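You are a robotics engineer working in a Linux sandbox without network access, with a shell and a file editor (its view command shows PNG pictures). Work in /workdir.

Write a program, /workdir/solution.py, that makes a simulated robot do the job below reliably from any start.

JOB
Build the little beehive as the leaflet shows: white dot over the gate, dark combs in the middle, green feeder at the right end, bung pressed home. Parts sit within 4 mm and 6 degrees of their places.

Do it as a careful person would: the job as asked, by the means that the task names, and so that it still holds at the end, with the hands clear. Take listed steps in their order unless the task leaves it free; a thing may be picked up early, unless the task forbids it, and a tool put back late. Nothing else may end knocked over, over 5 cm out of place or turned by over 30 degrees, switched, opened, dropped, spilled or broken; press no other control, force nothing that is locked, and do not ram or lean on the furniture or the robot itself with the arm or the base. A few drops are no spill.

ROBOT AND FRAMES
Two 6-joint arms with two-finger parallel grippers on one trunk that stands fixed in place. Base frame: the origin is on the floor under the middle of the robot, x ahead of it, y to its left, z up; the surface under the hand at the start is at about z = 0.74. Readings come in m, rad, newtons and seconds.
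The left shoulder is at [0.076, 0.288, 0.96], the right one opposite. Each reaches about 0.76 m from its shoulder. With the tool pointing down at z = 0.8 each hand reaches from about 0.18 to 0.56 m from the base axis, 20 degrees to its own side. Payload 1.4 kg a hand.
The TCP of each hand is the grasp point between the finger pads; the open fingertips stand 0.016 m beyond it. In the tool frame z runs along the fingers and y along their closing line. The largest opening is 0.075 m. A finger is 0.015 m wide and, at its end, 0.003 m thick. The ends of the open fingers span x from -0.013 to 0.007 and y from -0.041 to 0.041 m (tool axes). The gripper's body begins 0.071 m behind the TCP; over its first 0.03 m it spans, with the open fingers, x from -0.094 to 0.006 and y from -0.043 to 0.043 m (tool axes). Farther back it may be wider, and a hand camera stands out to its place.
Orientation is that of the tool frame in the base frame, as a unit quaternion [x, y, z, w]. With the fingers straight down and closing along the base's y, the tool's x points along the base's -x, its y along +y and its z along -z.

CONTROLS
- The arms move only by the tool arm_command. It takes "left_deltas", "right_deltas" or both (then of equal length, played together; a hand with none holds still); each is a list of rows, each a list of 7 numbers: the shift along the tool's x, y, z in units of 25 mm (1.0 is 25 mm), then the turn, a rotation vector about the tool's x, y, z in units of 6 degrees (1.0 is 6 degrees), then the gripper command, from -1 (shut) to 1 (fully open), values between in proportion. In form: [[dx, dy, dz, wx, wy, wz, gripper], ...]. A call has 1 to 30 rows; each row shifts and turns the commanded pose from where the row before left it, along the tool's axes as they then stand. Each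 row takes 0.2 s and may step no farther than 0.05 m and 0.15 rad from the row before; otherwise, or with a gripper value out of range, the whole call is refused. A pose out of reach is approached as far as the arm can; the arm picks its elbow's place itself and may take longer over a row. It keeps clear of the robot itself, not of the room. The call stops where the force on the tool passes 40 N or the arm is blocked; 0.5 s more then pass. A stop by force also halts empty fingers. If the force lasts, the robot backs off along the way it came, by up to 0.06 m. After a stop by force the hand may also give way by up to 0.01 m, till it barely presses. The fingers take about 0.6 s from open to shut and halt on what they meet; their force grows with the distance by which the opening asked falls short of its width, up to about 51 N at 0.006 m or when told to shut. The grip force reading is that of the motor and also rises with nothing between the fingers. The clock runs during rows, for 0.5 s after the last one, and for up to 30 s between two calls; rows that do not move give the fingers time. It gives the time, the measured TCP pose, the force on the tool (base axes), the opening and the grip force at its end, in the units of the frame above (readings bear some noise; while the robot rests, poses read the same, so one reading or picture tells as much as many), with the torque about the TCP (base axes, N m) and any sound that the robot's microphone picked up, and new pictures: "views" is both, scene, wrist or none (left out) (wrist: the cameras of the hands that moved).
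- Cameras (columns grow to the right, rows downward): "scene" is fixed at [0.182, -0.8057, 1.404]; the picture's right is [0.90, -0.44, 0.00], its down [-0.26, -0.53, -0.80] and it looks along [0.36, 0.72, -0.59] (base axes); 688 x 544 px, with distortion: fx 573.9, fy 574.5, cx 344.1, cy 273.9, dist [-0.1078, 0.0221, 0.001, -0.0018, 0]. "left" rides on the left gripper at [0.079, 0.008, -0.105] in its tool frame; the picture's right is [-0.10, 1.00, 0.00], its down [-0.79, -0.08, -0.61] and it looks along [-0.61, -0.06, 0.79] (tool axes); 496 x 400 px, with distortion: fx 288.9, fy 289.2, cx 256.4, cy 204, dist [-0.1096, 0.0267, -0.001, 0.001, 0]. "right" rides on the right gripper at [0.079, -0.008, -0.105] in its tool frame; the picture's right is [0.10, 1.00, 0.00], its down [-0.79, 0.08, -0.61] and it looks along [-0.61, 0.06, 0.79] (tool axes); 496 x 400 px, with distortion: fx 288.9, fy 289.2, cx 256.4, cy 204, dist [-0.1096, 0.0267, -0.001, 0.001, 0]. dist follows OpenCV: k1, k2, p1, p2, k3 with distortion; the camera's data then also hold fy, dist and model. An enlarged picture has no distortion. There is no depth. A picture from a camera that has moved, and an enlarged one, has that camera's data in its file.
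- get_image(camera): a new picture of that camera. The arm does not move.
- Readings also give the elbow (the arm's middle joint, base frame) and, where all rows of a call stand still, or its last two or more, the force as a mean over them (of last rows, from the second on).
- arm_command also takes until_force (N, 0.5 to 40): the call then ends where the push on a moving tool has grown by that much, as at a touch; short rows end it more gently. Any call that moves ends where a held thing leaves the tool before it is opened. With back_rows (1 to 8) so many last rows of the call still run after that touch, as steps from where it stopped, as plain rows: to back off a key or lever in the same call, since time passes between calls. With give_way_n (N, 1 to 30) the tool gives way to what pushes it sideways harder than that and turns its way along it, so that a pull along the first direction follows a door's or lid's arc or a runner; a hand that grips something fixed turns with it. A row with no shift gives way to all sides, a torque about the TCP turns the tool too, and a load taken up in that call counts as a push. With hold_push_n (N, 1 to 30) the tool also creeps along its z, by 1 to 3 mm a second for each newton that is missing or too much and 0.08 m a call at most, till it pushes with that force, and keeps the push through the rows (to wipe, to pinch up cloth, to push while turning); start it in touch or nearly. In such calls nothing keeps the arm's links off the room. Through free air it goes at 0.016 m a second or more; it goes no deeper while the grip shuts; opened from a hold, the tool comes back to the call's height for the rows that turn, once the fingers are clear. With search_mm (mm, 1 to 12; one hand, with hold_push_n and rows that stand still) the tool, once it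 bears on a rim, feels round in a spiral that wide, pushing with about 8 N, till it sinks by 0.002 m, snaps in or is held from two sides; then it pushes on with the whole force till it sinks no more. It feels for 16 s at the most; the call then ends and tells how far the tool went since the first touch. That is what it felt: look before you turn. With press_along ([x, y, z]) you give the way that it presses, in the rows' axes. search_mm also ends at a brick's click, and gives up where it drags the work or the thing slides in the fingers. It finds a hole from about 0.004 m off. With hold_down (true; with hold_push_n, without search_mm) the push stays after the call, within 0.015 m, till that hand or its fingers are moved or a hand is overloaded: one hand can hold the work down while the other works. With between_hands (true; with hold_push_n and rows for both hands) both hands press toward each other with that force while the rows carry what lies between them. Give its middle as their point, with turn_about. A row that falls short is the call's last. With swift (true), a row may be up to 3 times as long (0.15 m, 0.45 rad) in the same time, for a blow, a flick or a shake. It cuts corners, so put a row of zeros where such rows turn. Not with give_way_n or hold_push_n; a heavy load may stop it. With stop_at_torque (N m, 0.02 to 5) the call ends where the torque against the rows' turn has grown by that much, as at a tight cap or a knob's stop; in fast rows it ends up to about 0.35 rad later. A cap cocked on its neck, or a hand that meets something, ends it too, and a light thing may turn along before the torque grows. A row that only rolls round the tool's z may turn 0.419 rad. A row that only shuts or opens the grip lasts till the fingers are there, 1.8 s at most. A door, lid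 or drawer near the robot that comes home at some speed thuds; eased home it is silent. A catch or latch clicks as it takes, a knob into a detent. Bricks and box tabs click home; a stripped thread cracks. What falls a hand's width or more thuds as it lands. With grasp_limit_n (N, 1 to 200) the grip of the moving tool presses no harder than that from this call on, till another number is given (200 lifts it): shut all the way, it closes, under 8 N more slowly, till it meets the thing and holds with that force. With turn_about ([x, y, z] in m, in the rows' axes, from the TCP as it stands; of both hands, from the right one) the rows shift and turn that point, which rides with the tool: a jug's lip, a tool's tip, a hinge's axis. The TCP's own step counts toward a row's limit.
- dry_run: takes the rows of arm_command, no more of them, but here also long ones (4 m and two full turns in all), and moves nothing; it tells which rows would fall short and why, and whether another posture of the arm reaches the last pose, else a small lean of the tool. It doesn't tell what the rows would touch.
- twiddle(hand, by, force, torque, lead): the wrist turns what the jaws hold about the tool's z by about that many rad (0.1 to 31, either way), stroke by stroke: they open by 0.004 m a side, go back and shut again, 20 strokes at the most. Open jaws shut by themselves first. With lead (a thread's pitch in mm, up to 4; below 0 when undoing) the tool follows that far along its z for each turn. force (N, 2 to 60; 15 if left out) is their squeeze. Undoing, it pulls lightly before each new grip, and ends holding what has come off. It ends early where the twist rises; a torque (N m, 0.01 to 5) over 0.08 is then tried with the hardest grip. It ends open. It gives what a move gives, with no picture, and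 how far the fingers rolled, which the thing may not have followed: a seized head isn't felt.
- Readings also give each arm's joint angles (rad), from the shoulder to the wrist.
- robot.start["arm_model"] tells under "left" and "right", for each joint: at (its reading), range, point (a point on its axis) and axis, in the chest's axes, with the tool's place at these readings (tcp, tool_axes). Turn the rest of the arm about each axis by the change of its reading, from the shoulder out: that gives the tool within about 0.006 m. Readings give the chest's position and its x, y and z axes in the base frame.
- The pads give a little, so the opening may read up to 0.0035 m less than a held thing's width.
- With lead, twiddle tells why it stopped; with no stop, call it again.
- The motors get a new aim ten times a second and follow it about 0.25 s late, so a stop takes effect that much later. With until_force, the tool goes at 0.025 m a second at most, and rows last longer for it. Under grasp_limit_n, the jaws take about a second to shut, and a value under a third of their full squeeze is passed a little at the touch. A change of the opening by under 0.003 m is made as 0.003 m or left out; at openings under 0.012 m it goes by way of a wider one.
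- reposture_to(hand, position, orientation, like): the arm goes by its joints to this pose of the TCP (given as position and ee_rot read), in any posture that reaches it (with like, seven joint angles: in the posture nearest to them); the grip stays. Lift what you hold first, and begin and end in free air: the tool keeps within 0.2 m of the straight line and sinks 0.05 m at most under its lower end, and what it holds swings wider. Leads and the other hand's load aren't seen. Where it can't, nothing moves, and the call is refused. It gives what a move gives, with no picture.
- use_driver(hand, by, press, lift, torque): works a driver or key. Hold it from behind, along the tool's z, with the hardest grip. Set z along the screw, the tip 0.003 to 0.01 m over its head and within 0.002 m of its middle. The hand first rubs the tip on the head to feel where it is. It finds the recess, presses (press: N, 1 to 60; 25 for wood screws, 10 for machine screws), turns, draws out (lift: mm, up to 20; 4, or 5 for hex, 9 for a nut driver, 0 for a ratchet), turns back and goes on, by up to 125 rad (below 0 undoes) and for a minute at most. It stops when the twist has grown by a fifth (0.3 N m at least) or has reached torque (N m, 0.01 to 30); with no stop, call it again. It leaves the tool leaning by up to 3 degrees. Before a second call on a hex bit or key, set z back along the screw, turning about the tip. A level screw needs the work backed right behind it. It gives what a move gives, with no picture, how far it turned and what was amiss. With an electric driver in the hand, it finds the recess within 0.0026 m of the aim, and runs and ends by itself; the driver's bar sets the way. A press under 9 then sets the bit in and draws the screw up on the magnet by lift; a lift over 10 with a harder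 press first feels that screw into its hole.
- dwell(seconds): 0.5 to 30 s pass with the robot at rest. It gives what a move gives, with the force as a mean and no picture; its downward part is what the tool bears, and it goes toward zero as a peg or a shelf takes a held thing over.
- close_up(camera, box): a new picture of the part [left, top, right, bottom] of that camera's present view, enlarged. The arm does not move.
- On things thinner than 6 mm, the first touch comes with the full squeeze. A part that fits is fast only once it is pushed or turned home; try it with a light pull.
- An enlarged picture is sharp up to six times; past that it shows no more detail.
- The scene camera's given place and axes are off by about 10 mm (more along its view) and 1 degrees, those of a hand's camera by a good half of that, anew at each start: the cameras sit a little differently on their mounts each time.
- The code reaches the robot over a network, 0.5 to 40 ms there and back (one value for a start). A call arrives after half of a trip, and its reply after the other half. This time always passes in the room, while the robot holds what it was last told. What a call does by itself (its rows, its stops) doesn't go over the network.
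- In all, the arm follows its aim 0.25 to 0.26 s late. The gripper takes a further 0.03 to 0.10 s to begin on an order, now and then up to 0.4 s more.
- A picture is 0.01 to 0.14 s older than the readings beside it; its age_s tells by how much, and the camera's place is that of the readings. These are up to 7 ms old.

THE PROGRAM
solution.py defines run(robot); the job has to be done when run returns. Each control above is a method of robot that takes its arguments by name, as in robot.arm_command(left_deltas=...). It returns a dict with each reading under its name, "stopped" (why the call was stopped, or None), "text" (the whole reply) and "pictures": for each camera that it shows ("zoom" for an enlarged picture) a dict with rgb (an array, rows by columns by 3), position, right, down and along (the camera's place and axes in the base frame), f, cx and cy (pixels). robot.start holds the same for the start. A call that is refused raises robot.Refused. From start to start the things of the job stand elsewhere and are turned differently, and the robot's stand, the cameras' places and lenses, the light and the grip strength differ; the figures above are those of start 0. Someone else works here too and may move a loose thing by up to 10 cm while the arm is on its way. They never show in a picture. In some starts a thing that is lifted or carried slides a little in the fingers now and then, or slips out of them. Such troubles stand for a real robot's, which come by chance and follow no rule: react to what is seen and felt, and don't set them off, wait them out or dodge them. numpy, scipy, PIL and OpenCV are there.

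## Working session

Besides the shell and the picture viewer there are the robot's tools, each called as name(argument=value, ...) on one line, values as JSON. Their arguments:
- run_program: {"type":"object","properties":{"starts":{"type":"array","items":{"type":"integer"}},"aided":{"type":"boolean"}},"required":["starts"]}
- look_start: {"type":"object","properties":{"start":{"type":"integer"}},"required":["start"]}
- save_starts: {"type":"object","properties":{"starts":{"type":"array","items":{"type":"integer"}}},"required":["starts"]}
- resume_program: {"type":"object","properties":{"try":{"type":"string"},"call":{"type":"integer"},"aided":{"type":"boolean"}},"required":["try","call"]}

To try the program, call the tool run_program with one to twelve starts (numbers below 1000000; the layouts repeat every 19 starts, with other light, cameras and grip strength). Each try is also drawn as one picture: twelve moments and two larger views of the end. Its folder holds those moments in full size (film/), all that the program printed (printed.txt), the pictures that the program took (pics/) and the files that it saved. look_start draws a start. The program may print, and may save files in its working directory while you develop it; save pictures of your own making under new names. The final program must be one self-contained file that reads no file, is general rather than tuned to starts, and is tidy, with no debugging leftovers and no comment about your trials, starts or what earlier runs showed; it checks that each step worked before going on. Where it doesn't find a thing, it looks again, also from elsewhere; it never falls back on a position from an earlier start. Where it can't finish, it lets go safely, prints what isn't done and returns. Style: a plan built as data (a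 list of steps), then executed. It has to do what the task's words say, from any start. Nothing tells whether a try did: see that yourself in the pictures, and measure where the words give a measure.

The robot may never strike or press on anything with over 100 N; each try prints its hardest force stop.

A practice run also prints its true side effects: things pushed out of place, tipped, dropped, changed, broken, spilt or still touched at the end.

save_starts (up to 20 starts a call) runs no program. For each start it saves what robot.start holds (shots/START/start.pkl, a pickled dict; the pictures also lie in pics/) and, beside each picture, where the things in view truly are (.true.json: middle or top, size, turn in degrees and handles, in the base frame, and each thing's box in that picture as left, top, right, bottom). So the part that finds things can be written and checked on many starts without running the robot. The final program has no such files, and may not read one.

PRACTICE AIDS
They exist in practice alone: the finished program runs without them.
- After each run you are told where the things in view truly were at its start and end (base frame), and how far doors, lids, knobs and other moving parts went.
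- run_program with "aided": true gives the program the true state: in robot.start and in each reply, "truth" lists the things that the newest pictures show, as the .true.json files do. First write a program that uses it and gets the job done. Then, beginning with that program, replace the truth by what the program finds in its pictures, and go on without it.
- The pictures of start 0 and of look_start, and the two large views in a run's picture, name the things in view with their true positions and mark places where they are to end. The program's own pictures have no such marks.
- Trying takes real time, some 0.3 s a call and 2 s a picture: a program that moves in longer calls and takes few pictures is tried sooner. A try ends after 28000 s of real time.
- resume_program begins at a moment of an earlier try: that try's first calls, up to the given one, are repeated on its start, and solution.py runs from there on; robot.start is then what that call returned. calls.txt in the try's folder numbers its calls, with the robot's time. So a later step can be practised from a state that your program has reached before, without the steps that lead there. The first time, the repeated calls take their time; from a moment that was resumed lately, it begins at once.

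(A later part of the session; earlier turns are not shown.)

```bash
cd /workdir; ls; ls dev runs; wc -l dev/s*.py dev/lab.py solution.py; cat solution.py; cat dev/lab.py
```

```text
dev
lay.py
pics
runs
shots
solution.py
start0
dev:
__pycache__
dv.py
fitkin.py
lab.py
meas.py
models0.py
modfit.py
old_see.py
s1_kin.py
s2_shape.py
s3_see.py
s4_arm.py
s5_find.py
s6_plan.py
s7_cell.py
sh.py
sheet.py
t1.py
t10.py
t11.py
t12.py
t13.py
t14.py
t15.py
t16.py
t17.py
t18.py
t19.py
t2.py
t20.py
t21.py
t22.py
t3.py
t4.py
t5.py
t6.py
t7.py
t8.py
t9.py
xlib.py

runs:
002_start0
003_start0
004_start10
005_start10
006_start1
006_start11
007_start12
007_start4
008_start4
009_start9
  170 dev/s1_kin.py
  164 dev/s2_shape.py
  366 dev/s3_see.py
  205 dev/s4_arm.py
  106 dev/s5_find.py
  398 dev/s6_plan.py
  333 dev/s7_cell.py
    7 dev/sh.py
   14 dev/sheet.py
   50 dev/lab.py
   13 solution.py
 1826 total
import sys; sys.path.insert(0,'/workdir/dev')
from lab import *
def run(robot):
    c=Lab(robot)
    try:
        c.from_truth(); c.survey(); steps=leaflet_steps(); c.choose_site(steps); c.say('site',fm(c.site))
        for step in steps:
            for k in range(4):
                if c.done(step): break
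                c.advance(step)
            c.say('STEP',step.name,c.done(step),[(t['centre'],t['yaw'],t['tilt'],t['foot_top_z']) for t in c.tap.truth if NM.get(t['name'])==step.name])
    except Exception: c.say(traceback.format_exc())
    finally: c.save()
# development harness
from s7_cell import *
from dv import overlay, wire
import pickle, time, traceback
np.set_printoptions(precision=1,suppress=True,linewidth=200)
MM=np.array([1e3,1e3,1e3,57.3,57.3,57.3])
NM={'hive floor':'floor','hive box':'box','crown board':'crown board','hive roof':'roof','cork bung':'bung','entrance gate':'gate','gate block':'gate block','frame rack':'rack','foundation frame':'foundation','comb frame':'comb','frame feeder':'feeder','leaflet':'leaflet'}
def fm(T): return f'({T[0,3]*1000:.0f},{T[1,3]*1000:.0f},{T[2,3]*1000:.0f},{math.degrees(yaw_of(T)):.0f})'
def show(part,r):
    if r is None: return 'NONE'
    k=part.kind; o=''
    def gr(h,g): return f"{h[0]}{math.degrees(math.acos(-k.G[g][2,2])):.0f}{'s' if k.slide[g] else ''}{np.round(k.G[g][:2,3]*1e3).astype(int)}"
    for m in r:
        if m[0]=='take': o+=gr(m[1],m[2])+(f'~{math.degrees(m[3]):.0f}' if m[3] else '')
        if m[0]=='put': o+='>'+fm(m[1])
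        if m[0]=='pass': o+='='+fm(m[1])+gr(m[2],m[3])
    return o
class Tap:
    """records all calls"""
    def __init__(s,robot): s.r=robot; s.start=robot.start; s.Refused=robot.Refused; s.log=[]; s.n=0; s.truth={}; s.time=0; s.spent=0
    def __getattr__(s,name):
        def f(**k):
            t=time.time(); r=getattr(s.r,name)(**k); s.n+=1; s.time=r.get('time_s',s.time); s.spent+=time.time()-t
            s.log.append((name,k,{a:b for a,b in r.items() if a!='text'}))
            if r.get('truth'): s.truth=r['truth']
            return r
        return f
class Lab(Cell):
    def __init__(s,robot):
        s.f=open('log.txt','w'); s.n=0; s.t0=time.time(); s.tap=Tap(robot); super().__init__(s.tap)
    def say(s,*a): print(f'[{s.tap.n} {s.tap.time:.0f}s {time.time()-s.t0:.0f}]',*a,file=s.f,flush=True)
    def note(s,tag,*w):
        if tag=='fit':
            F,views,rated,bad=w
            for v in views: cv2.imwrite(f'o{s.n:03d}.jpg',overlay(v,F.edges)[...,::-1]); s.n+=1
            moved=[f'{b.name[:4]}{twist(st,b.local)*MM}' for b,st in zip(F.free,F.start) if gap(st,b.local)[0]>.002 or gap(st,b.local)[1]>.025]
            s.say(f'  o{s.n-len(views)}',' '.join(f'{p.name[:3]}:{q:.1f}/{n}' for p,(q,n) in rated.items() if n>=10),*moved,'BAD' if bad else '',*[p.name for p in bad])
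        elif tag=='route': s.say('ROUTE',w[0].name,fm(w[0].T),show(*w),f'{s.planner.last:.1f}')
        else: s.say(tag,*[x*MM if isinstance(x,np.ndarray) and x.shape==(6,) else x for x in w])
    def from_truth(s):
        for arm in s.arms.values(): s.park(arm)
        v=View(s.picture('scene'),s.scene); T=s.tap.truth
        for t in sorted(T,key=lambda t:t['name'] not in('frame rack','gate block')):
            if t['name'] in NM:
                n=NM[t['name']]; s.add(n,flat(*t['centre'][:2],t['foot_top_z'][0],math.radians(t['yaw'])),FLAT,s.part('rack') if n in('comb','foundation','feeder') else s.part('gate block') if n=='gate' else None)
        if not any(p.name=='leaflet' for p in s.parts):
            c=Colours(v,s.robot_bodies()).candidates(s.kinds['leaflet'].shape,pose((0,0,.74)),1,np.array([.85,.05]),(.25,.4)); s.add('leaflet',c[0][1],FLAT*400)
        s.say([p.name for p in s.parts]); s.fit([v]); s.planner.map_table()
    def save(s):
        s.say('robot calls took',round(s.tap.spent)); pickle.dump((s.tap.start,s.tap.log),open('log.pkl','wb'))
```

```bash
cd /workdir/dev; cat s1_kin.py s2_shape.py
```

```text
import math

import cv2
import numpy as np
from scipy.spatial.transform import Rotation

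# ---------------------------------------------------------------- geometry

UP = np.array([0.0, 0.0, 1.0])


def rot(v):
    return cv2.Rodrigues(np.asarray(v, float).reshape(3, 1))[0]


def rotvec(R):
    return Rotation.from_matrix(R).as_rotvec()


def rx(a):
    return rot([a, 0, 0])


def ry(a):
    return rot([0, a, 0])


def rz(a):
    return rot([0, 0, a])


def pose(p=(0, 0, 0), R=None):
    T = np.eye(4)
    T[:3, 3] = p
    if R is not None:
        T[:3, :3] = R
    return T


def flat(x, y, z, yaw):
    return pose((x, y, z), rz(yaw))


def inv(T):
    R = T[:3, :3].T
    return pose(-R @ T[:3, 3], R)


def apply(T, P):
    return np.asarray(P, float) @ T[:3, :3].T + T[:3, 3]


def shifted(T, d):
    return pose(T[:3, 3] + np.asarray(d, float), T[:3, :3])


def yaw_of(T):
    return math.atan2(T[1, 0] - T[0, 1], T[0, 0] + T[1, 1])


def tilt_of(T):
    return math.acos(min(1.0, max(-1.0, T[2, 2])))


def wrap(a, period=2 * math.pi):
    return (a + period / 2) % period - period / 2


def unit(v):
    v = np.asarray(v, float)
    return v / (np.linalg.norm(v, axis=-1, keepdims=True) + 1e-12)


def gap(A, B):
    """Distance and angle between two poses."""
    return np.linalg.norm(A[:3, 3] - B[:3, 3]), np.linalg.norm(rotvec(A[:3, :3].T @ B[:3, :3]))


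def nudge(d):
    return pose(d[:3], rot(d[3:]))


def twist(A, B):
    """The shift and turn, in the axes of one pose, that lead to another."""
    D = inv(A) @ B
    return np.r_[D[:3, 3], rotvec(D[:3, :3])]


def adjoint(T):
    R = T[:3, :3]
    return np.block([[R, np.cross(T[:3, 3], R.T).T], [0 * R, R]])


def blend(A, B, t):
    R = A[:3, :3] @ rot(t * rotvec(A[:3, :3].T @ B[:3, :3]))
    return pose(A[:3, 3] + t * (B[:3, 3] - A[:3, 3]), R)


# ---------------------------------------------------------------- arm kinematics

SIDE = {"left": 1.0, "right": -1.0}
OTHER = {"left": "right", "right": "left"}
UPPER, FORE, BEND, WRIST, HIP = 0.264, 0.2523, 0.24, 0.0744, 0.02
LIMBS = ((UPPER, 42, 0), (FORE, 38, 25), (WRIST, 35, 45))
TCP = np.array([0.044, 0.0, 0.1658])
LOW = np.array([-2.5, -1.53, 0.24, -1.535, -1.535, -2.059])
HIGH = np.array([2.5, 2.05, 3.05, 1.535, 1.535, 2.059])


def shoulder(hand):
    return np.array([0.06, 0.3 * SIDE[hand], 0.96])


def joints_of(hand, angles):
    """The six moving joints, with the same signs for both arms."""
    s, q = -SIDE[hand], angles
    return np.array([s * q[0], q[1], q[3], q[4], s * (q[5] - math.pi / 2), s * q[6]])


def chain(hand, q):
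    """For joint angles (..., 6): the tool pose, and a point on each joint's axis with the axis itself."""
    q = np.asarray(q, float)
    c, s = np.cos(q)[..., None], np.sin(q)[..., None]
    out = c[..., 0, :] * [1, 0, 0] + s[..., 0, :] * [0, 1, 0]
    across = np.cross(UP, out)
    points = [shoulder(hand) + 0 * out, shoulder(hand) + HIP * out]
    for length, a in ((UPPER, q[..., 1:2]), (FORE, q[..., 1:2] + q[..., 2:3] - BEND), (WRIST, q[..., 1:4].sum(-1)[..., None])):
        along = np.sin(a) * out + np.cos(a) * UP
        points.append(points[-1] + length * along)
    hinge = np.cross(across, along)
    y, z = c[..., 4, :] * across + s[..., 4, :] * along, c[..., 4, :] * along - s[..., 4, :] * across
    T = np.zeros(q.shape[:-1] + (4, 4))
    T[..., :3, :3] = np.stack([c[..., 5, :] * hinge + s[..., 5, :] * y, c[..., 5, :] * y - s[..., 5, :] * hinge, z], -1)
    T[..., :3, 3], T[..., 3, 3] = points[-1] + T[..., :3, :3] @ TCP, 1.0
    return T, np.stack(points + points[-1:], -2), np.stack([UP + 0 * out, across, across, across, hinge, z], -2)


def fk(hand, q):
    return chain(hand, q)[0]


def jacobian(hand, q):
    T, points, axes = chain(hand, q)
    return np.vstack([np.cross(axes, T[:3, 3] - points).T, axes.T])


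def ik(hand, T, offset=0.0):
    """Joint readings for tool poses (..., 4, 4), and their least margin to a limit in rad."""
    R = T[..., :3, :3]
    w = T[..., :3, 3] - R @ TCP - shoulder(hand)
    q0 = np.arctan2(w[..., 1], w[..., 0])
    c, s = np.cos(q0)[..., None], np.sin(q0)[..., None]
    out, across, up = c * R[..., 0, :] + s * R[..., 1, :], c * R[..., 1, :] - s * R[..., 0, :], R[..., 2, :]
    pitch = np.arctan2(out[..., 2], up[..., 2]) % (2 * math.pi)
    q4 = -np.arcsin(np.clip(across[..., 2], -1, 1))
    q5 = np.arctan2(across[..., 0], across[..., 1])
    r = np.hypot(w[..., 0], w[..., 1]) - HIP - WRIST * np.sin(pitch)
    z = w[..., 2] - WRIST * np.cos(pitch)
    cosine = (r * r + z * z - UPPER ** 2 - FORE ** 2) / (2 * UPPER * FORE)
    bend = np.arccos(np.clip(cosine, -1, 1))
    q1 = np.arctan2(r, z) - np.arctan2(FORE * np.sin(bend), UPPER + FORE * np.cos(bend))
    q = np.stack([q0, q1, bend + BEND, pitch - q1 - bend - BEND, q4, q5], -1) - offset
    margin = np.minimum(q - LOW, HIGH - q)
    margin[..., 2] = 0.6 * margin[..., 2] - 2 * np.maximum(cosine - 1, 0)
    return q, margin.min(-1)


def tool_axes(heading, lean=0.0, side=0.0):
    """Fingers down and leaning towards the heading; the camera trails behind."""
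    return rz(heading) @ ry(math.pi - lean) @ rx(side)
from s1_kin import *  #dev
from scipy.spatial import ConvexHull

# ---------------------------------------------------------------- solid models (mm)

TABLE_Z = 0.74
RACK_SLOTS = 41 * (np.arange(6) - 2.5)
ANY, TABLE, PINE, BLUE, YELLOW, RED, GREEN, DARK, TEAK, WHITE, BLACK, WAX, CORK, BAR = range(14)


def block(x, y, z, stuff):
    return np.array([[i, j, k] for i in x for j in y for k in z], float), stuff


def prism(axis, span, outline, stuff):
    """A convex outline in the other two axes, drawn out along the given one."""
    return np.array([np.insert(np.array(p, float), axis, s) for s in span for p in outline]), stuff


def circle(radius, n=24):
    a = 2 * math.pi * np.arange(n + 1) / n
    return radius * np.c_[np.cos(a), np.sin(a)]


def mirrored(solids, axis):
    flip = np.where(np.arange(3) == axis, -1.0, 1.0)
    return solids + [(v * flip, stuff) for v, stuff in solids]


class Shape:
    """A union of convex solids: can be hit by rays, and knows points along its edges."""

    def __init__(self, solids, spacing=0.0015):
        self.verts = np.vstack([v for v, _ in solids]) / 1000
        planes, owner, edges, first = [], [], [], 0
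        for index, (v, _) in enumerate(solids):
            v = v / 1000
            faces = ConvexHull(v).equations
            faces = faces[np.unique(np.round(faces, 5) + 0.0, axis=0, return_index=True)[1]]
            on = np.abs(v @ faces[:, :3].T + faces[:, 3]) < 1e-7
            for i, j in zip(*np.nonzero(np.triu(on.astype(int) @ on.T.astype(int), 1) >= 2)):
                a, b = np.nonzero(on[i] & on[j])[0][:2]
                edges.append((first + i, first + j, len(owner) + a, len(owner) + b))
            planes.append(faces)
            owner += [index] * len(faces)
            first += len(v)
        self.planes, self.owner = np.vstack(planes), np.array(owner)
        self.starts = np.nonzero(np.diff(self.owner, prepend=-1))[0]
        self.stuff = np.array([stuff for _, stuff in solids])
        self.lo, self.hi = self.verts.min(0), self.verts.max(0)
        self.centre, self.radius = (self.lo + self.hi) / 2, np.linalg.norm(self.hi - self.lo) / 2
        self.corners = block(*zip(self.lo, self.hi), ANY)[0]
        self.edges = np.array(edges)
        start = self.verts[self.edges[:, 0]]
        along = self.verts[self.edges[:, 1]] - start
        count = np.maximum(1, (np.linalg.norm(along, axis=1) / spacing).astype(int))
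        edge = np.repeat(np.arange(len(edges)), count)
        part = np.concatenate([(np.arange(n) + 0.5) / n for n in count])
        points = start[edge] + part[:, None] * along[edge]
        normals = self.planes[self.edges[edge, 2:], :3]
        keep = self.depth(points + 5e-5 * normals.sum(1)) > 0
        self.edge, self.part, self.points = edge[keep], part[keep], points[keep]
        self.normals, self.tangent = normals[keep], unit(along)[self.edge]
        self.to_end = (np.minimum(part, 1 - part) * np.linalg.norm(along, axis=1)[edge])[keep]
        self.spacing = spacing

    def depth(self, P):
        """Roughly the distance of points from the shape; negative inside."""
        d = P @ self.planes[:, :3].T + self.planes[:, 3]
        return np.maximum.reduceat(d, self.starts, axis=1).min(1)

    def hit(self, origin, rays):
        """Distance along each ray and the index of the face that it meets first."""
        a = (self.planes[:, :3] @ origin + self.planes[:, 3]).astype(np.float32)
        b = (rays @ self.planes[:, :3].T).astype(np.float32)
        t = -a / np.where(np.abs(b) < 1e-9, 1e-9, b)
        entering = np.where(b <= -1e-9, t, -9.0)
        enter = np.maximum.reduceat(entering, self.starts, axis=1)
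        leave = np.minimum.reduceat(np.where(b > -1e-9, t, 9.0), self.starts, axis=1)
        enter[(enter > leave) | (enter < 0)] = np.inf
        solid = enter.argmin(1)
        face = np.where(self.owner == solid[:, None], entering, -99.0).argmax(1)
        return enter[np.arange(len(rays)), solid], face


def floor_shape():
    side = prism(1, (-33, 67), [(119.4, 16), (130.2, 16), (130.2, 28), (122.4, 28), (119.4, 23)], PINE)
    back = prism(0, (-90, 90), [(91.3, 16), (102, 16), (102, 28), (94.3, 28), (91.3, 23)], PINE)
    post = [block((36.2, 43.6), (-78.5, -57.5), (16, 36), PINE)]
    for s in (-1, 1):
        cheek = [(4.7, 16), (10.5, 16), (10.5, 36), (6.2, 36), (4.7, 34)]
        post.append(prism(0, (24.2, 36.2), [(-68 + s * y, z) for y, z in cheek], PINE))
    return Shape([block((-131, 131), (-103, 103), (0, 16), PINE), back] + mirrored([side] + post, 0))


def box_shape():
    walls = [block((-104, 104), (67, 73), (0, 110), BLUE), block((-104, 104), (-73, -67), (10, 110), BLUE)]
    walls += mirrored([block((104, 118), (-73, 73), (0, 110), BLUE), block((24.5, 104), (-73, -67), (0, 10), BLUE)], 0)
    teeth = [prism(1, (59, 67), [(x - 7.4, 97), (x + 7.4, 97), (x + 7.4, 107), (x + 4.5, 110), (x - 4.5, 110),
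                                 (x - 7.4, 107)], PINE) for x in range(-68, 69, 34)]
    teeth += mirrored([prism(1, (59, 67), [(94.6, 97), (104, 97), (104, 110), (97.5, 110), (94.6, 107)], PINE)], 0)
    ledges = [block((-104, 104), (59, 67), (0, 97), PINE), block((-104, 104), (-67, -59), (10, 97), PINE)]
    dot = prism(1, (-73.3, -72), circle(20.3)[:-1] + [0, 65.4], WHITE)
    return Shape(walls + ledges + mirrored(teeth, 1) + [dot])


def frame_shape(wood, filling, half):
    bars = [block((-9, 9), (-66, 66), (85, 97), wood), block((-7, 7), (-48, 48), (0, 7), wood)]
    return Shape(bars + mirrored([block((-7, 7), (48, 55), (0, 85), wood)], 1)
                 + [block((-half, half), (-48, 48), (7, 85), filling)])


def crown_shape():
    outer, inner = circle(26.2), circle(18)
    collar = [prism(2, (8, 24), [outer[k], outer[k + 1], inner[k + 1], inner[k]], PINE) for k in range(24)]
    return Shape([block((-118, 118), (-73, 73), (0, 8), PINE), prism(2, (7, 8.1), inner[:-1], ANY)] + collar)


def roof_shape():
    return Shape([block((-130.5, 130.5), (-85.5, 85.5), (0, 65), YELLOW), block((-49, 49), (-10, 10), (65, 90), DARK)])


def bung_shape():
    return Shape([prism(2, (0, 14), circle(16)[:-1], CORK), prism(2, (14, 30), circle(19)[:-1], DARK)], 0.001)


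def gate_shape():
    return Shape([block((-35, 35), (-4, 4), (10, 38), RED)] + mirrored([block((12, 35), (-4, 4), (0, 10), RED)], 0), 0.001)


def holder_shape():
    return Shape([block((-40, 40), (-22, 22), (0, 6), TEAK)] + mirrored([block((-40, 40), (5.5, 22), (6, 16), TEAK)], 1))


def rack_shape(loaded=False):
    bars = [block((x - 9, x + 9), (-66, 66), (94, 106), BAR) for x in RACK_SLOTS] * loaded
    bars += [block((x - 7, x + 7), (-55, 55), (9, 94), ANY) for x in RACK_SLOTS] * loaded
    rail = [block((-125, 125), (58.5, 70), (70, 94), TEAK)]
    rail += [block((max(x - 10, -125), min(x + 10, 125)), (58.5, 70), (94, 98), TEAK) for x in range(-123, 124, 41)]
    return Shape(mirrored([block((125, 133), (-70, 70), (0, 96), TEAK)], 0) + mirrored(rail, 1) + bars)


def finger_shape(sign):
    cuts = [(16, -5.2, 6.9, 0, 2.8), (-12.3, -25.9, 8.3, 0, 6.6), (-49.7, -64.5, 8.9, 3.7, 21.6), (-66, -80, 9, 4.5, 23)]
    rings = [block((x0, x1), (sign * y0, sign * y1), (z,), BLACK)[0] for z, x0, x1, y0, y1 in cuts]
    return Shape([(np.vstack(rings[k:k + 2]), BLACK) for k in range(3)], 0.001)


def palm_shape(camera):
    """The gripper's body and motor, and the camera on its stalk."""
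    cube = apply(camera, block((-12.5, 12.5), (-12.5, 12.5), (-25, -0.5), BLACK)[0] / 1000) * 1000
    ends = [block((x,), (y - 6, y + 6), (z - 6, z + 6), BLACK)[0] for x, y, z in ((-16, 0, -114), cube.mean(0))]
    motor = prism(2, (-200, -90), circle(31, 8)[:-1] + [-44, 0], BLACK)
    return Shape([block((-94, 6), (-43, 43), (-92, -64), BLACK), block((-100, -72), (-22, 22), (-118, -92), BLACK),
                  motor, (np.vstack(ends), BLACK), (cube, BLACK)], 0.012)


def link_shape(length, half, nose):
    return Shape([block((-half - nose, half), (-half, half), (-half, 1000 * length + half), ANY)], 0.04)


def leaflet_shape():
    board = prism(0, (-210, 210), [(-96.5, 0), (-93, 0), (55, 263), (52, 265)], WHITE)
    return Shape([board, block((-210, 210), (-90, 96.5), (0, 2), ANY)], 0.003)
```

```bash
cd /workdir/dev; cat s3_see.py s4_arm.py
```

```text
from s2_shape import *  #dev

# ---------------------------------------------------------------- pictures


class Body:
    """Something with a pose (a part, a piece of the robot, a camera), riding on its parent if it has one."""

    def __init__(self, name, shape=None, local=None, parent=None):
        self.name, self.shape, self.local, self.parent = name, shape, local, parent

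    @property
    def T(self):
        return self.local if self.parent is None else self.parent.T @ self.local

    @T.setter
    def T(self, T):
        self.local = T if self.parent is None else inv(self.parent.T) @ T

    def attach(self, parent):
        T = self.T
        self.parent = parent
        self.T = T

    def line(self):
        return [self] + ([] if self.parent is None else self.parent.line())

    def link(self):
        """How the pose follows from the body's share of the filter's state."""
        return np.eye(6)

    def correct(self, change, found):
        self.local = self.local @ nudge(change) if found is None else found


class View:
    """One picture, and the camera that took it."""

    def __init__(self, picture, camera):
        self.camera = camera
        self.rgb = np.ascontiguousarray(picture["rgb"][..., :3])
        self.size = np.array(self.rgb.shape[1::-1])
        self.f = np.array([picture["f"], picture.get("fy", picture["f"])])
        self.c = np.array([picture["cx"], picture["cy"]])
        self.dist = np.array(picture.get("dist", np.zeros(5)), float)
        self.soft = cv2.GaussianBlur(self.rgb.astype(np.float32), (0, 0), 0.7)

    def project(self, P):
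        """Pixels and depths of points in the room."""
        Q = apply(inv(self.camera.T), P)
        z = np.maximum(Q[..., 2], 1e-3)
        x, y = np.clip(Q[..., 0] / z, -9, 9), np.clip(Q[..., 1] / z, -9, 9)
        k1, k2, p1, p2 = self.dist[:4]
        r = x * x + y * y
        k = 1 + k1 * r + k2 * r * r
        u = x * k + 2 * p1 * x * y + p2 * (r + 2 * x * x)
        v = y * k + 2 * p2 * x * y + p1 * (r + 2 * y * y)
        return np.stack([u, v], -1) * self.f + self.c, Q[..., 2]

    def rays(self, uv):
        xy = (np.asarray(uv, float) - self.c) / self.f
        xy = cv2.undistortPoints(xy.reshape(-1, 1, 2), np.eye(3), self.dist).reshape(-1, 2)
        return unit(np.c_[xy, np.ones(len(xy))]) @ self.camera.T[:3, :3].T

    def inside(self, uv, border=2):
        return ((uv >= border) & (uv <= self.size - 1 - border)).all(-1)


# Per material: bounds of log(red/green), log(blue/green) and the brightest channel; usual brightness.
PALETTE = {
    ANY: (-9, 9, -9, 9, 0, 255, 130), TABLE: (0.02, 0.28, -0.32, -0.06, 25, 225, 130),
    PINE: (0.0, 0.34, -0.58, -0.16, 45, 255, 200), BLUE: (-0.65, -0.22, 0.10, 0.5, 20, 255, 170),
    YELLOW: (0.0, 0.32, -1.2, -0.45, 40, 255, 180), RED: (0.7, 1.8, -0.35, 0.15, 40, 255, 100),
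    GREEN: (-0.85, -0.2, -0.7, -0.15, 5, 230, 125), DARK: (0.2, 0.62, -0.55, -0.08, 5, 135, 60),
    TEAK: (0.28, 0.62, -0.52, -0.26, 30, 220, 115), WHITE: (-0.08, 0.08, -0.08, 0.08, 110, 255, 250),
    BLACK: (-0.16, 0.08, -0.1, 0.18, 0, 115, 50), WAX: (0.03, 0.45, -1.05, -0.42, 15, 255, 140),
    CORK: (0.1, 0.45, -0.7, -0.25, 30, 230, 130), BAR: (-0.85, 0.62, -0.7, -0.08, 5, 255, 130)}
BOUNDS = np.array([PALETTE[k][:6] for k in range(len(PALETTE))], np.float32)
ALBEDO = np.array([PALETTE[k][6] for k in range(len(PALETTE))], np.float32)


def tones(colour):
    c = np.log(colour + 12)
    return c[..., 0] - c[..., 1], c[..., 2] - c[..., 1], colour.max(-1)


def suits(tone, stuff):
    """How well colours suit a material, from 0 to 1."""
    bounds, off = BOUNDS[stuff], 0.0
    for k, slack in enumerate((0.07, 0.07, 25.0)):
        off = off + (np.maximum(np.maximum(bounds[..., 2 * k] - tone[k], tone[k] - bounds[..., 2 * k + 1]), 0) / slack) ** 2
    return np.exp(-off)


def sample(image, uv):
    """Bilinear lookup at pixels of shape (n, m, 2)."""
    uv = uv.astype(np.float32)
    return cv2.remap(image, uv[..., 0], uv[..., 1], cv2.INTER_LINEAR, borderMode=cv2.BORDER_REPLICATE)


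def cast(origin, rays, bodies, own=None):
    """Distance, material, normal and body of what each ray meets first; ties go to `own`."""
    n = len(rays)
    best, stuff, normal, who = np.full(n, np.inf), np.full(n, ANY), np.tile(UP, (n, 1)), np.full(n, -1)
    for index, body in enumerate(bodies):
        shape, R = body.shape, body.T[:3, :3]
        o, d = (origin - body.T[:3, 3]) @ R, rays @ R
        with np.errstate(divide="ignore", invalid="ignore"):
            a, b = (shape.lo - 1e-4 - o) / d, (shape.hi + 1e-4 - o) / d
        near = np.nonzero(np.maximum(np.minimum(a, b).max(1), 0) < np.maximum(a, b).min(1))[0]
        if len(near):
            t, face = shape.hit(o, d[near])
            t = t + (0.0 if own is None or body is own else 0.003)
            first = t < best[near]
            near, face = near[first], face[first]
            best[near], stuff[near], who[near] = t[first], shape.stuff[shape.owner[face]], index
            normal[near] = shape.planes[face, :3] @ R.T
    return best, stuff, normal, who


class Edges:
    """Points on the edges of a body that a view should show, with what lies on either side."""

    def __init__(self, view, body, bodies, pitch=6.0, most=450):
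        self.view, self.body = view, body
        shape, R, eye = body.shape, body.T[:3, :3], view.camera.T[:3, 3]
        P = apply(body.T, shape.points)
        facing = np.einsum("nij,nj->ni", shape.normals, (eye - P) @ R) > 0
        smooth = (shape.normals[:, 0] * shape.normals[:, 1]).sum(1) > 0.9
        uv, z = view.project(P)
        i = np.nonzero(facing.any(1) & ~(smooth & facing.all(1)) & (z > 0.02) & view.inside(uv, 4))[0]
        step = view.project(P[i] + 1e-4 * shape.tangent[i] @ R.T)[0] - uv[i]
        pixels = np.linalg.norm(step, axis=1) * 1e4
        density = np.minimum(pixels * shape.spacing / pitch, 1.0) * (shape.to_end[i] * pixels > 1.5)
        density *= min(1.0, 2.0 * most / max(density.sum(), 1))
        chosen = np.diff(np.floor(np.cumsum(density) + 0.5), prepend=0) > 0
        i, tangent = i[chosen], unit(step[chosen])
        normal = np.c_[tangent[:, 1], -tangent[:, 0]]
        ray = P[i] - eye
        reach = np.linalg.norm(ray, axis=1)
        aside = 4e-5 * unit(np.cross(shape.tangent[i] @ R.T, ray))
        aside *= np.sign(((view.project(P[i] + aside)[0] - uv[i]) * normal).sum(1))[:, None]
        t, stuff, face, who = (a.reshape(2, len(i), *a.shape[1:]) for a in
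                               cast(eye, unit(np.vstack([ray - aside, ray + aside])), bodies, body))
        on = np.abs(t - reach) < 0.0008
        real = (stuff[0] != stuff[1]) | ((face[0] * face[1]).sum(1) < 0.9) | ~on.all(0)
        seen = on.any(0) & (t.min(0) > reach - 0.0008) & real
        self.index, self.normal, self.uv = i[seen], normal[seen], uv[i[seen]]
        self.points = shape.points[self.index]
        self.stuff, self.face, self.crease = stuff[:, seen], face[:, seen], on.all(0)[seen]
        self.length = (shape.spacing / density[chosen])[seen]
        self.count = len(self.index)

    def match(self, span, keep=5):
        """Finds the likeliest picture edges along each point's normal."""
        view = self.view
        s = np.arange(-span - 3, span + 4)
        line = self.uv[:, None] + s[None, :, None] * self.normal[:, None]
        along = 1.5 * np.c_[-self.normal[:, 1], self.normal[:, 0]][:, None]
        colour = (sample(view.soft, line - along) + sample(view.soft, line) + sample(view.soft, line + along)) / 3
        slope = np.linalg.norm(colour[:, 2:] - colour[:, :-2], axis=2)
        before, middle, after = slope[:, 1:-3], slope[:, 2:-2], slope[:, 3:-1]
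        behind, ahead = (colour[:, :-6] + colour[:, 1:-5]) / 2, (colour[:, 6:] + colour[:, 5:-1]) / 2
        contrast = middle / (np.linalg.norm(colour[:, 3:-3], axis=2) + 40)
        score = contrast ** 2 / (contrast ** 2 + 0.05 ** 2)
        score *= (middle >= before) & (middle > after) & view.inside(line[:, 3:-3], 1)
        score *= self.likeness(behind, ahead)
        place = s[3:-3] + 0.5 * (before - after) / np.minimum(before - 2 * middle + after, -1e-6)
        order = np.argsort(-score, axis=1)[:, :keep]
        self.score = np.take_along_axis(score, order, 1)
        self.place = np.where(self.score > 0, np.take_along_axis(place, order, 1), 0.0)

    def likeness(self, behind, ahead):
        """How well the colours on the two sides suit what should lie there."""
        sides = (tones(behind), tones(ahead))
        own = [suits(sides[k], self.stuff[k][:, None]) for k in (0, 1)]
        result = np.ones(behind.shape[:2])
        for k in (0, 1):
            other = self.stuff[1 - k]
            same = suits(sides[k], other[:, None]) * (~np.isin(other, (ANY, PINE, TABLE)))[:, None]
            result *= np.where((self.stuff[k] == ANY)[:, None], 1 - 0.8 * same, 0.12 + 0.88 * own[k])
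        light = np.log(ALBEDO[self.stuff] * (0.7 + 0.3 * np.clip(self.face[..., 2], 0, 1)))
        expected = np.where((self.stuff == ANY).any(0), 0.0, light[1] - light[0])[:, None]
        wrong = (np.abs(expected) > 0.22) & (expected * (ahead.sum(2) - behind.sum(2)) < 0)
        return result * np.where(wrong, 0.15, 1.0)

    def offsets(self):
        """How far each point has moved along its normal since it was matched."""
        uv = self.view.project(apply(self.body.T, self.points))[0]
        return ((uv - self.uv) * self.normal).sum(1)

    def pull(self, sigma):
        """Miss of each point in pixels and its weight, blending the candidates within sigma."""
        miss = self.place - self.offsets()[:, None]
        w = self.score * np.exp(-0.5 * (miss / sigma) ** 2)
        total = w.sum(1)
        return (w * miss).sum(1) / (total + 1e-9), total / (total + 0.15)

    def gradient(self):
        """Pixels along the normal per metre that each point moves in the room, and the points."""
        P = apply(self.body.T, self.points)
        uv = self.view.project(P[:, None] + 1e-5 * np.vstack([np.zeros(3), np.eye(3)]))[0]
        return ((uv[:, 1:] - uv[:, :1]) * self.normal[:, None]).sum(2) * 1e5, P


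def spread(mm, deg):
    """Covariance of a pose in its own axes, from standard deviations."""
    return np.diag(np.r_[np.broadcast_to(mm, 3) / 1000, np.radians(np.broadcast_to(deg, 3))] ** 2)


class Fit:
    """Moves free bodies till the edges of the shown ones lie on the edges in the pictures."""

    def __init__(self, views, shown, bodies, free, cov):
        self.views, self.shown, self.bodies, self.free = views, shown, bodies, free
        self.start = [body.local.copy() for body in free]
        self.root = np.linalg.cholesky(cov + 1e-12 * np.eye(len(cov)))
        self.u, self.H, self.edges = np.zeros(len(cov)), np.eye(len(cov)), []

    def place(self, u):
        """Sets the free bodies to a deviation from their start, counted in standard deviations."""
        self.u = u
        for body, start, d in zip(self.free, self.start, (self.root @ u).reshape(-1, 6)):
            body.local = start @ nudge(d)

    def collect(self, share, least, most):
        """Matches edges anew, searching that share of the doubt about each body's place in each picture."""
        self.edges = []
        for view in self.views:
            for body in self.shown:
                edges = Edges(view, body, self.bodies)
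                if edges.count >= 3:
                    edges.A, edges.scale = self.slopes(edges)
                    doubt = np.percentile(np.linalg.norm(edges.A, axis=1), 75)
                    edges.span = int(max(least, share * min(2.6 * doubt, most)))
                    edges.match(edges.span)
                    self.edges.append(edges)

    def slopes(self, edges):
        """Pixels along each normal per standard deviation of the free bodies, and per metre."""
        g, P = edges.gradient()
        J = np.zeros((edges.count, 6 * len(self.free)))
        riding, looking = edges.body.line(), edges.view.camera.line()
        for k, body in enumerate(self.free):
            sign = (body in riding) - (body in looking)
            if sign:
                T = body.T
                J[:, 6 * k:6 * k + 6] = sign * np.c_[g @ T[:3, :3], np.cross(P - T[:3, 3], g) @ T[:3, :3]]
        return J @ self.root, np.linalg.norm(g, axis=1)

    def vote(self, rng):
        """Tries many places within the doubt and goes to the one that explains the most edges."""
        A, place, score = (np.vstack([getattr(e, name) for e in self.edges]) for name in ("A", "place", "score"))
        span = np.concatenate([np.full(e.count, e.span) for e in self.edges])
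        weight = np.concatenate([np.where(e.stuff[0] != e.stuff[1], 1.0, 0.5) for e in self.edges])
        pick = rng.permutation(len(A))[:500]
        A, place, score, span, weight = A[pick], place[pick], score[pick], span[pick], weight[pick]
        _, size, ways = np.linalg.svd(A, full_matrices=False)
        ways, size = ways[size > 8][:14], size[size > 8][:14]
        if not len(ways):
            return
        A = A @ ways.T

        def rate(U, sigma):
            miss = (place - (U @ A.T)[..., None]).astype(np.float32)
            w = score * np.exp(-0.5 * (miss / sigma[:, None]) ** 2)
            return w.max(2) @ weight - 0.7 * (U * U).sum(1), miss, w

        U = rng.normal(size=(900, len(ways))) * np.linspace(0, 1.4, 900)[:, None]
        U *= np.minimum(1.0, 0.4 * np.linalg.norm(span) / size)
        U = U[np.argsort(-rate(U, np.maximum(2.0, 0.15 * span))[0])[:30]]
        for share in (0.25, 0.2, 0.15, 0.12, 0.09, 0.07, 0.05, 0.03):
            sigma = np.maximum(1.5, share * span)
            _, miss, w = rate(U, sigma)
            total = w.sum(2)
            miss, w = (w * miss).sum(2) / (total + 1e-9), total / (total + 0.15) * weight / sigma ** 2
            H = (A.T * w[:, None]) @ A + np.eye(len(ways))
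            U = U + np.linalg.solve(H, ((w * miss) @ A - U)[..., None])[..., 0]
        self.place(U[rate(U, np.full(len(A), 1.5))[0].argmax()] @ ways)

    def step(self, share):
        """One Gauss-Newton step; candidates count within that share of the searched span."""
        H, b = np.eye(len(self.u)), -self.u
        for edges in self.edges:
            sigma = max(1.0, share * edges.span)
            miss, w = edges.pull(sigma)
            w = w * np.minimum(1.0, edges.length / 0.012) / (0.7 * sigma ** 2 + (0.0004 * edges.scale) ** 2)
            H = H + edges.A.T @ (edges.A * w[:, None])
            b = b + edges.A.T @ (w * miss)
        self.H = H
        self.place(self.u + np.linalg.solve(H, b))

    def run(self, span):
        self.collect(1.0, 5, span)
        if self.edges:
            self.vote(np.random.default_rng(0))
            for share, least, shares in ((0.25, 5, (0.4, 0.3, 0.2, 0.15)), (0.0, 4, (0.3, 0.2, 0.2, 0.2))):
                self.collect(share, least, span)
                for each in shares:
                    self.step(each)
        return self

    def undo(self):
        self.place(0 * self.u)

    def quality(self, body=None, view=None, creases=False):
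        """The share of the expected outline that was found, and how many points were expected."""
        found = total = 0.0
        for edges in self.edges:
            if body in (None, edges.body) and view in (None, edges.view):
                near = np.abs(edges.place - edges.offsets()[:, None]) < 1.2 + 0.0005 * edges.scale[:, None]
                clear = (edges.stuff[0] != edges.stuff[1]) | creases
                found += np.minimum(1.0, 2 * (edges.score * near).max(1))[clear].sum()
                total += clear.sum()
        return found / max(total, 1.0), int(total)


class Belief:
    """A Kalman filter over all that is only roughly known: parts, cameras and the errors of the arms."""

    def __init__(self):
        self.P, self.slots = np.zeros((0, 0)), {}

    def reset(self, body, cov):
        if body not in self.slots:
            self.slots[body] = slice(len(self.P), len(self.P) + len(cov))
            self.P = np.pad(self.P, (0, len(cov)))
        self.fade(body, np.zeros(len(cov)), cov)

    def fade(self, body, keep, cov):
        """Keeps a share of each of a body's errors and adds new doubt."""
        s = self.slots[body]
        self.P[s] *= np.reshape(keep, (-1, 1))
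        self.P[:, s] *= keep
        self.P[s, s] += cov

    def links(self, bodies):
        """How the poses of these bodies follow from the filter's state."""
        G = np.zeros((6 * len(bodies), len(self.P)))
        for k, body in enumerate(bodies):
            G[6 * k:6 * k + 6, self.slots[body]] = body.link()
        return G

    def fit(self, views, shown, bodies, span=56):
        involved = [b for body in shown + [view.camera for view in views] for b in body.line()]
        free = [body for body in self.slots if body in involved]
        G = self.links(free)
        return Fit(views, shown, bodies, free, G @ self.P @ G.T).run(span)

    def absorb(self, fit):
        found = [body.local for body in fit.free]
        fit_u = fit.u
        fit.undo()
        K = np.linalg.solve(fit.root, self.links(fit.free) @ self.P).T
        change = K @ fit_u
        self.P = self.P - K @ (np.eye(len(fit_u)) - np.linalg.inv(fit.H)) @ K.T
        self.P = (self.P + self.P.T) / 2
        for body, s in self.slots.items():
            body.correct(change[s], found[fit.free.index(body)] if body in fit.free else None)
        fit.u = fit_u

    def doubt(self, body, other):
        """Standard deviations of a body's pose as seen from another, in its own axes."""
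        free = [b for b in self.slots if (b in body.line()) != (b in other.line())]
        J = np.hstack([(1 if b in body.line() else -1) * adjoint(inv(body.T) @ b.T) for b in free]) @ self.links(free)
        return np.sqrt(np.diag(J @ self.P @ J.T))
from s3_see import *  #dev
import itertools

# ---------------------------------------------------------------- arms

OPEN = 0.075
CHOICES = np.array(list(itertools.product((0.0, 1.0), repeat=6)))
STIFFNESS = np.array([80.0, 80, 80, 10, 10, 10])
FLEX = 0.16  # how far the links give under a load, as a share of what the motors give
LANDING = np.array([0.0010, 0.0025, 0.0025, 0.0022, 0.002, 0.002])


class Mishap(Exception):
    """Something did not go as expected; the step is looked at anew."""


def read_pose(reading, side):
    return pose(reading[side + "_position"], Rotation.from_quat(reading[side + "_ee_rot"]).as_matrix())


def camera_pose(picture):
    axes = np.c_[picture["right"], picture["down"], picture["along"]]
    return pose(picture["position"], Rotation.from_matrix(axes).as_matrix())


def miss_of(T, goal):
    """The shift and turn, in the room's axes, that would take a pose to the goal."""
    return np.r_[goal[:3, 3] - T[:3, 3], rotvec(goal[:3, :3] @ T[:3, :3].T)]


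class Arm(Body):
    """A hand at its true pose. It learns how far its readings are off, and how its joints trail their aim."""

    def __init__(self, side, robot, belief, on_reply):
        mount = inv(read_pose(robot.start, side)) @ camera_pose(robot.start["pictures"][side])
        super().__init__(side, palm_shape(mount))
        self.side, self.robot, self.belief, self.on_reply = side, robot, belief, on_reply
        self.error = np.zeros(18)  # joint offsets; shift and tilt of the shoulder; a passing error of the hand
        self.camera = Body(side + " camera", None, mount, self)
        self.fingers = [Body("finger", finger_shape(sign), None, self) for sign in (-1, 1)]
        self.limbs = [Body("limb", link_shape(*size)) for size in LIMBS]
        self.q, self.held = joints_of(side, robot.start[side + "_joint angles"]), None
        self.load, self.push, self.flex = 0.0, np.zeros(3), np.zeros(6)
        usual = ik(side, pose(shoulder(side) + [0.35, 0, -0.1], tool_axes(0)))[0]
        mix = np.eye(18)
        mix[6:9, :6] = -jacobian(side, usual)[:3]
        sigma = np.r_[0.008, 0.012, 0.012, 0.055, 0.035, 0.05, [0.004] * 3, [0.007] * 3, [0.001] * 3, [0.003] * 3]
        belief.reset(self, mix @ np.diag(sigma ** 2) @ mix.T)
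        belief.reset(self.camera, spread(4.5, 0.45))
        self.read(robot.start)
        self.aim, self.opening = self.q.copy(), self.gap
        self.bias = np.array([0.0, 0.0, -0.007, 0.0, 0.0, 0.0])
        self.slack = np.array([0.005, 0.017, 0.017, 0.013, 0.010, 0.010])
        self.sense = np.zeros(6)

    def base(self):
        at = pose(shoulder(self.side))
        return at @ nudge(self.error[6:12]) @ inv(at)

    def pose_at(self, q):
        return self.base() @ fk(self.side, q + self.error[:6] + self.flex) @ nudge(self.error[12:])

    def joints_for(self, T):
        return ik(self.side, inv(self.base()) @ T @ inv(nudge(self.error[12:])), self.error[:6] + self.flex)

    def joints_at(self, q):
        """Points on the joints from the shoulder to the wrist."""
        return apply(self.base(), chain(self.side, q + self.error[:6])[1][..., 1:5, :])

    def link(self):
        turn = np.kron(np.eye(2), self.local[:3, :3].T)
        return np.hstack([turn @ jacobian(self.side, self.q + self.error[:6]),
                          adjoint(inv(self.local) @ pose(shoulder(self.side))), np.eye(6)])

    def correct(self, change, found):
        self.error = self.error + change
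        if found is not None:
            self.error[12:] = 0
            self.error[12:] = twist(self.pose_at(self.q), found)
        self.local = self.pose_at(self.q)

    def read(self, reading):
        side, before = self.side, self.q
        q = joints_of(side, reading[side + "_joint angles"])
        weight = np.array([7.0, 7, 7, 1, 1, 1])
        J, miss = jacobian(side, q) * weight[:, None], miss_of(fk(side, q), read_pose(reading, side)) * weight
        self.q = q + np.linalg.solve(J.T @ J + np.eye(6), J.T @ miss)
        self.gap = reading[side + "_finger_gap"]
        self.force = np.array(reading.get(side + "_mean force", reading[side + "_wrist_force"]))  #dev
        moved = np.linalg.norm(self.q - before)
        if moved > 0.002:
            keep = math.exp(-moved / 0.6)
            self.error[12:] *= keep
            self.unsettle((1 - keep ** 2) * spread(1.0, 0.2) + spread(0.2, 0.04), keep)
        self.flex = -FLEX * self.effort(self.q)
        self.local = self.pose_at(self.q)
        for finger, sign in zip(self.fingers, (-1, 1)):
            finger.local = pose((0, sign * self.gap / 2, 0))
        points, across = self.joints_at(self.q), rz(self.q[0])[:, 1]
        for limb, a, b in zip(self.limbs, points, points[1:]):
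            limb.local = pose(a, np.c_[np.cross(across, unit(b - a)), across, unit(b - a)])

    def effort(self, q):
        """How far the aim must lead each joint to bear the load and to push as wanted."""
        T, points, axes = chain(self.side, q + self.error[:6])
        middle = T[:3, 3] if self.held is None else apply(T @ self.held.local, self.held.shape.centre)
        return np.cross(axes, middle - points) @ (self.load * UP + self.push) / STIFFNESS

    def bodies(self):
        return [self] + self.fingers + self.limbs

    def unsettle(self, cov, keep=1.0):
        """Adds to the doubt about where the hand is just now."""
        full = np.zeros((18, 18))
        full[12:, 12:] = cov
        self.belief.fade(self, np.r_[np.ones(12), np.full(6, keep)], full)

    def send(self, aims, **options):
        """Plays joint aims as rows."""
        rows, before = [], fk(self.side, self.aim)
        for aim in aims:
            after = fk(self.side, aim)
            length, angle = gap(before, after)
            parts = int(max(length / 0.048, angle / 0.145)) + 1
            stops = [blend(before, after, k / parts) for k in range(parts + 1)]
            for a, b in zip(stops, stops[1:]):
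                d = twist(a, b)
                rows.append([*(d[:3] / 0.025), *(d[3:] / math.radians(6)), np.clip(2 * self.opening / OPEN - 1, -1, 1)])
            before = after
        self.aim = np.array(aims[-1])
        for first in range(0, len(rows), 30):
            reply = self.robot.arm_command(**{self.side + "_deltas": np.array(rows[first:first + 30]).tolist()}, **options)
            self.on_reply(reply)
            if reply["stopped"]:
                self.aim, self.sense = self.q.copy(), np.zeros(6)
                raise Mishap(reply["stopped"])

    def follow(self, path, learn=True):
        """Goes through joint readings, one a row, aiming ahead of each joint by its friction."""
        start, last, aims = self.q, self.q, []
        for q in path:
            self.sense = np.clip(self.sense + (q - last) / 0.002, -1, 1)
            aims.append(self.led(q))
            last = q
        self.send(aims + aims[-1:])
        if learn:
            self.learn((np.abs(self.sense) > 0.9) & (np.abs(path - start).max(0) > 0.004))

    def glide(self, goal, step=0.012, learn=True):
        """Goes straight to a pose."""
        length, angle = gap(self.T, goal)
        n = int(max(length, angle / 3) / step) + 2
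        q, margin = self.joints_for(np.array([blend(self.T, goal, (k + 1) / n) for k in range(n)]))
        if margin.min() < -0.06:
            raise Mishap("out of reach")
        self.follow(q, learn)

    def led(self, q):
        return np.clip(q + self.bias + self.sense * self.slack + self.effort(q), LOW + 0.012, HIGH - 0.012)

    def learn(self, moved):
        surprise = np.clip(self.aim - self.led(self.q), -0.03, 0.03) * moved
        self.bias = np.clip(self.bias + 0.45 * surprise, -0.06, 0.06)
        self.slack = np.clip(self.slack + 0.35 * surprise * self.sense, 0.003, 0.035)

    def settle(self, goal, within, offset=np.eye(4), tries=8):
        """Brings a pose that rides on the hand to the goal, moving no more joints than is worth it."""
        within = np.r_[np.array(within[:3]) / 1000, np.radians(within[3:])]
        axes = np.kron(np.eye(2), rz(-yaw_of(goal)) if goal[2, 2] > 0.9 else rz(-self.q[0] + self.q[5])) / within[:, None]
        for left in range(tries, -1, -1):
            T = self.T @ offset
            miss = axes @ miss_of(T, goal)
            if np.abs(miss).max() < 1 or not left:
                return np.abs(miss).max()
            J = jacobian(self.side, self.q + self.error[:6])
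            J[:3] += np.cross(J[3:].T, T[:3, 3] - self.T[:3, 3]).T
            A = (axes @ J) * CHOICES[:, None]
            steps = np.linalg.solve(A.transpose(0, 2, 1) @ A + 100 * np.eye(6), (miss @ A)[..., None])
            cost = ((miss - (A @ steps)[..., 0]) ** 2).sum(1) + ((A * LANDING) ** 2).sum((1, 2)) + 0.02 * CHOICES.sum(1)
            best = 1 + cost[1:].argmin()
            step, moving = np.clip(steps[best, :, 0], -0.1, 0.1), CHOICES[best] > 0
            self.sense = np.where(moving, np.sign(step), self.sense)
            aim = np.where(moving, self.led(self.q + step), self.aim)
            self.send([(aim + self.aim) / 2, aim, aim])
            self.learn(moving)

    def ease_to(self, aim, **options):
        n = int(np.abs(aim - self.aim).max() / 0.025) + 2
        self.send([self.aim + (aim - self.aim) * (k + 1) / n for k in range(n)] + [aim], **options)

    def press(self, force, q):
        """Pushes on what the hand bears on, starting from these joint readings."""
        before = self.effort(q)
        self.push = np.array(force, float)
        self.sense = np.clip((self.effort(q) - before) / 0.004 + self.sense, -1, 1)
        self.ease_to(self.led(q))

    def relax(self):
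        """Stays where it is, without pushing or bearing anything."""
        self.load, self.push, self.sense = 0.0, np.zeros(3), np.zeros(6)
        self.ease_to(self.led(self.q))

    def grip(self, opening):
        self.opening = opening
        self.send([self.aim] * 3)
```

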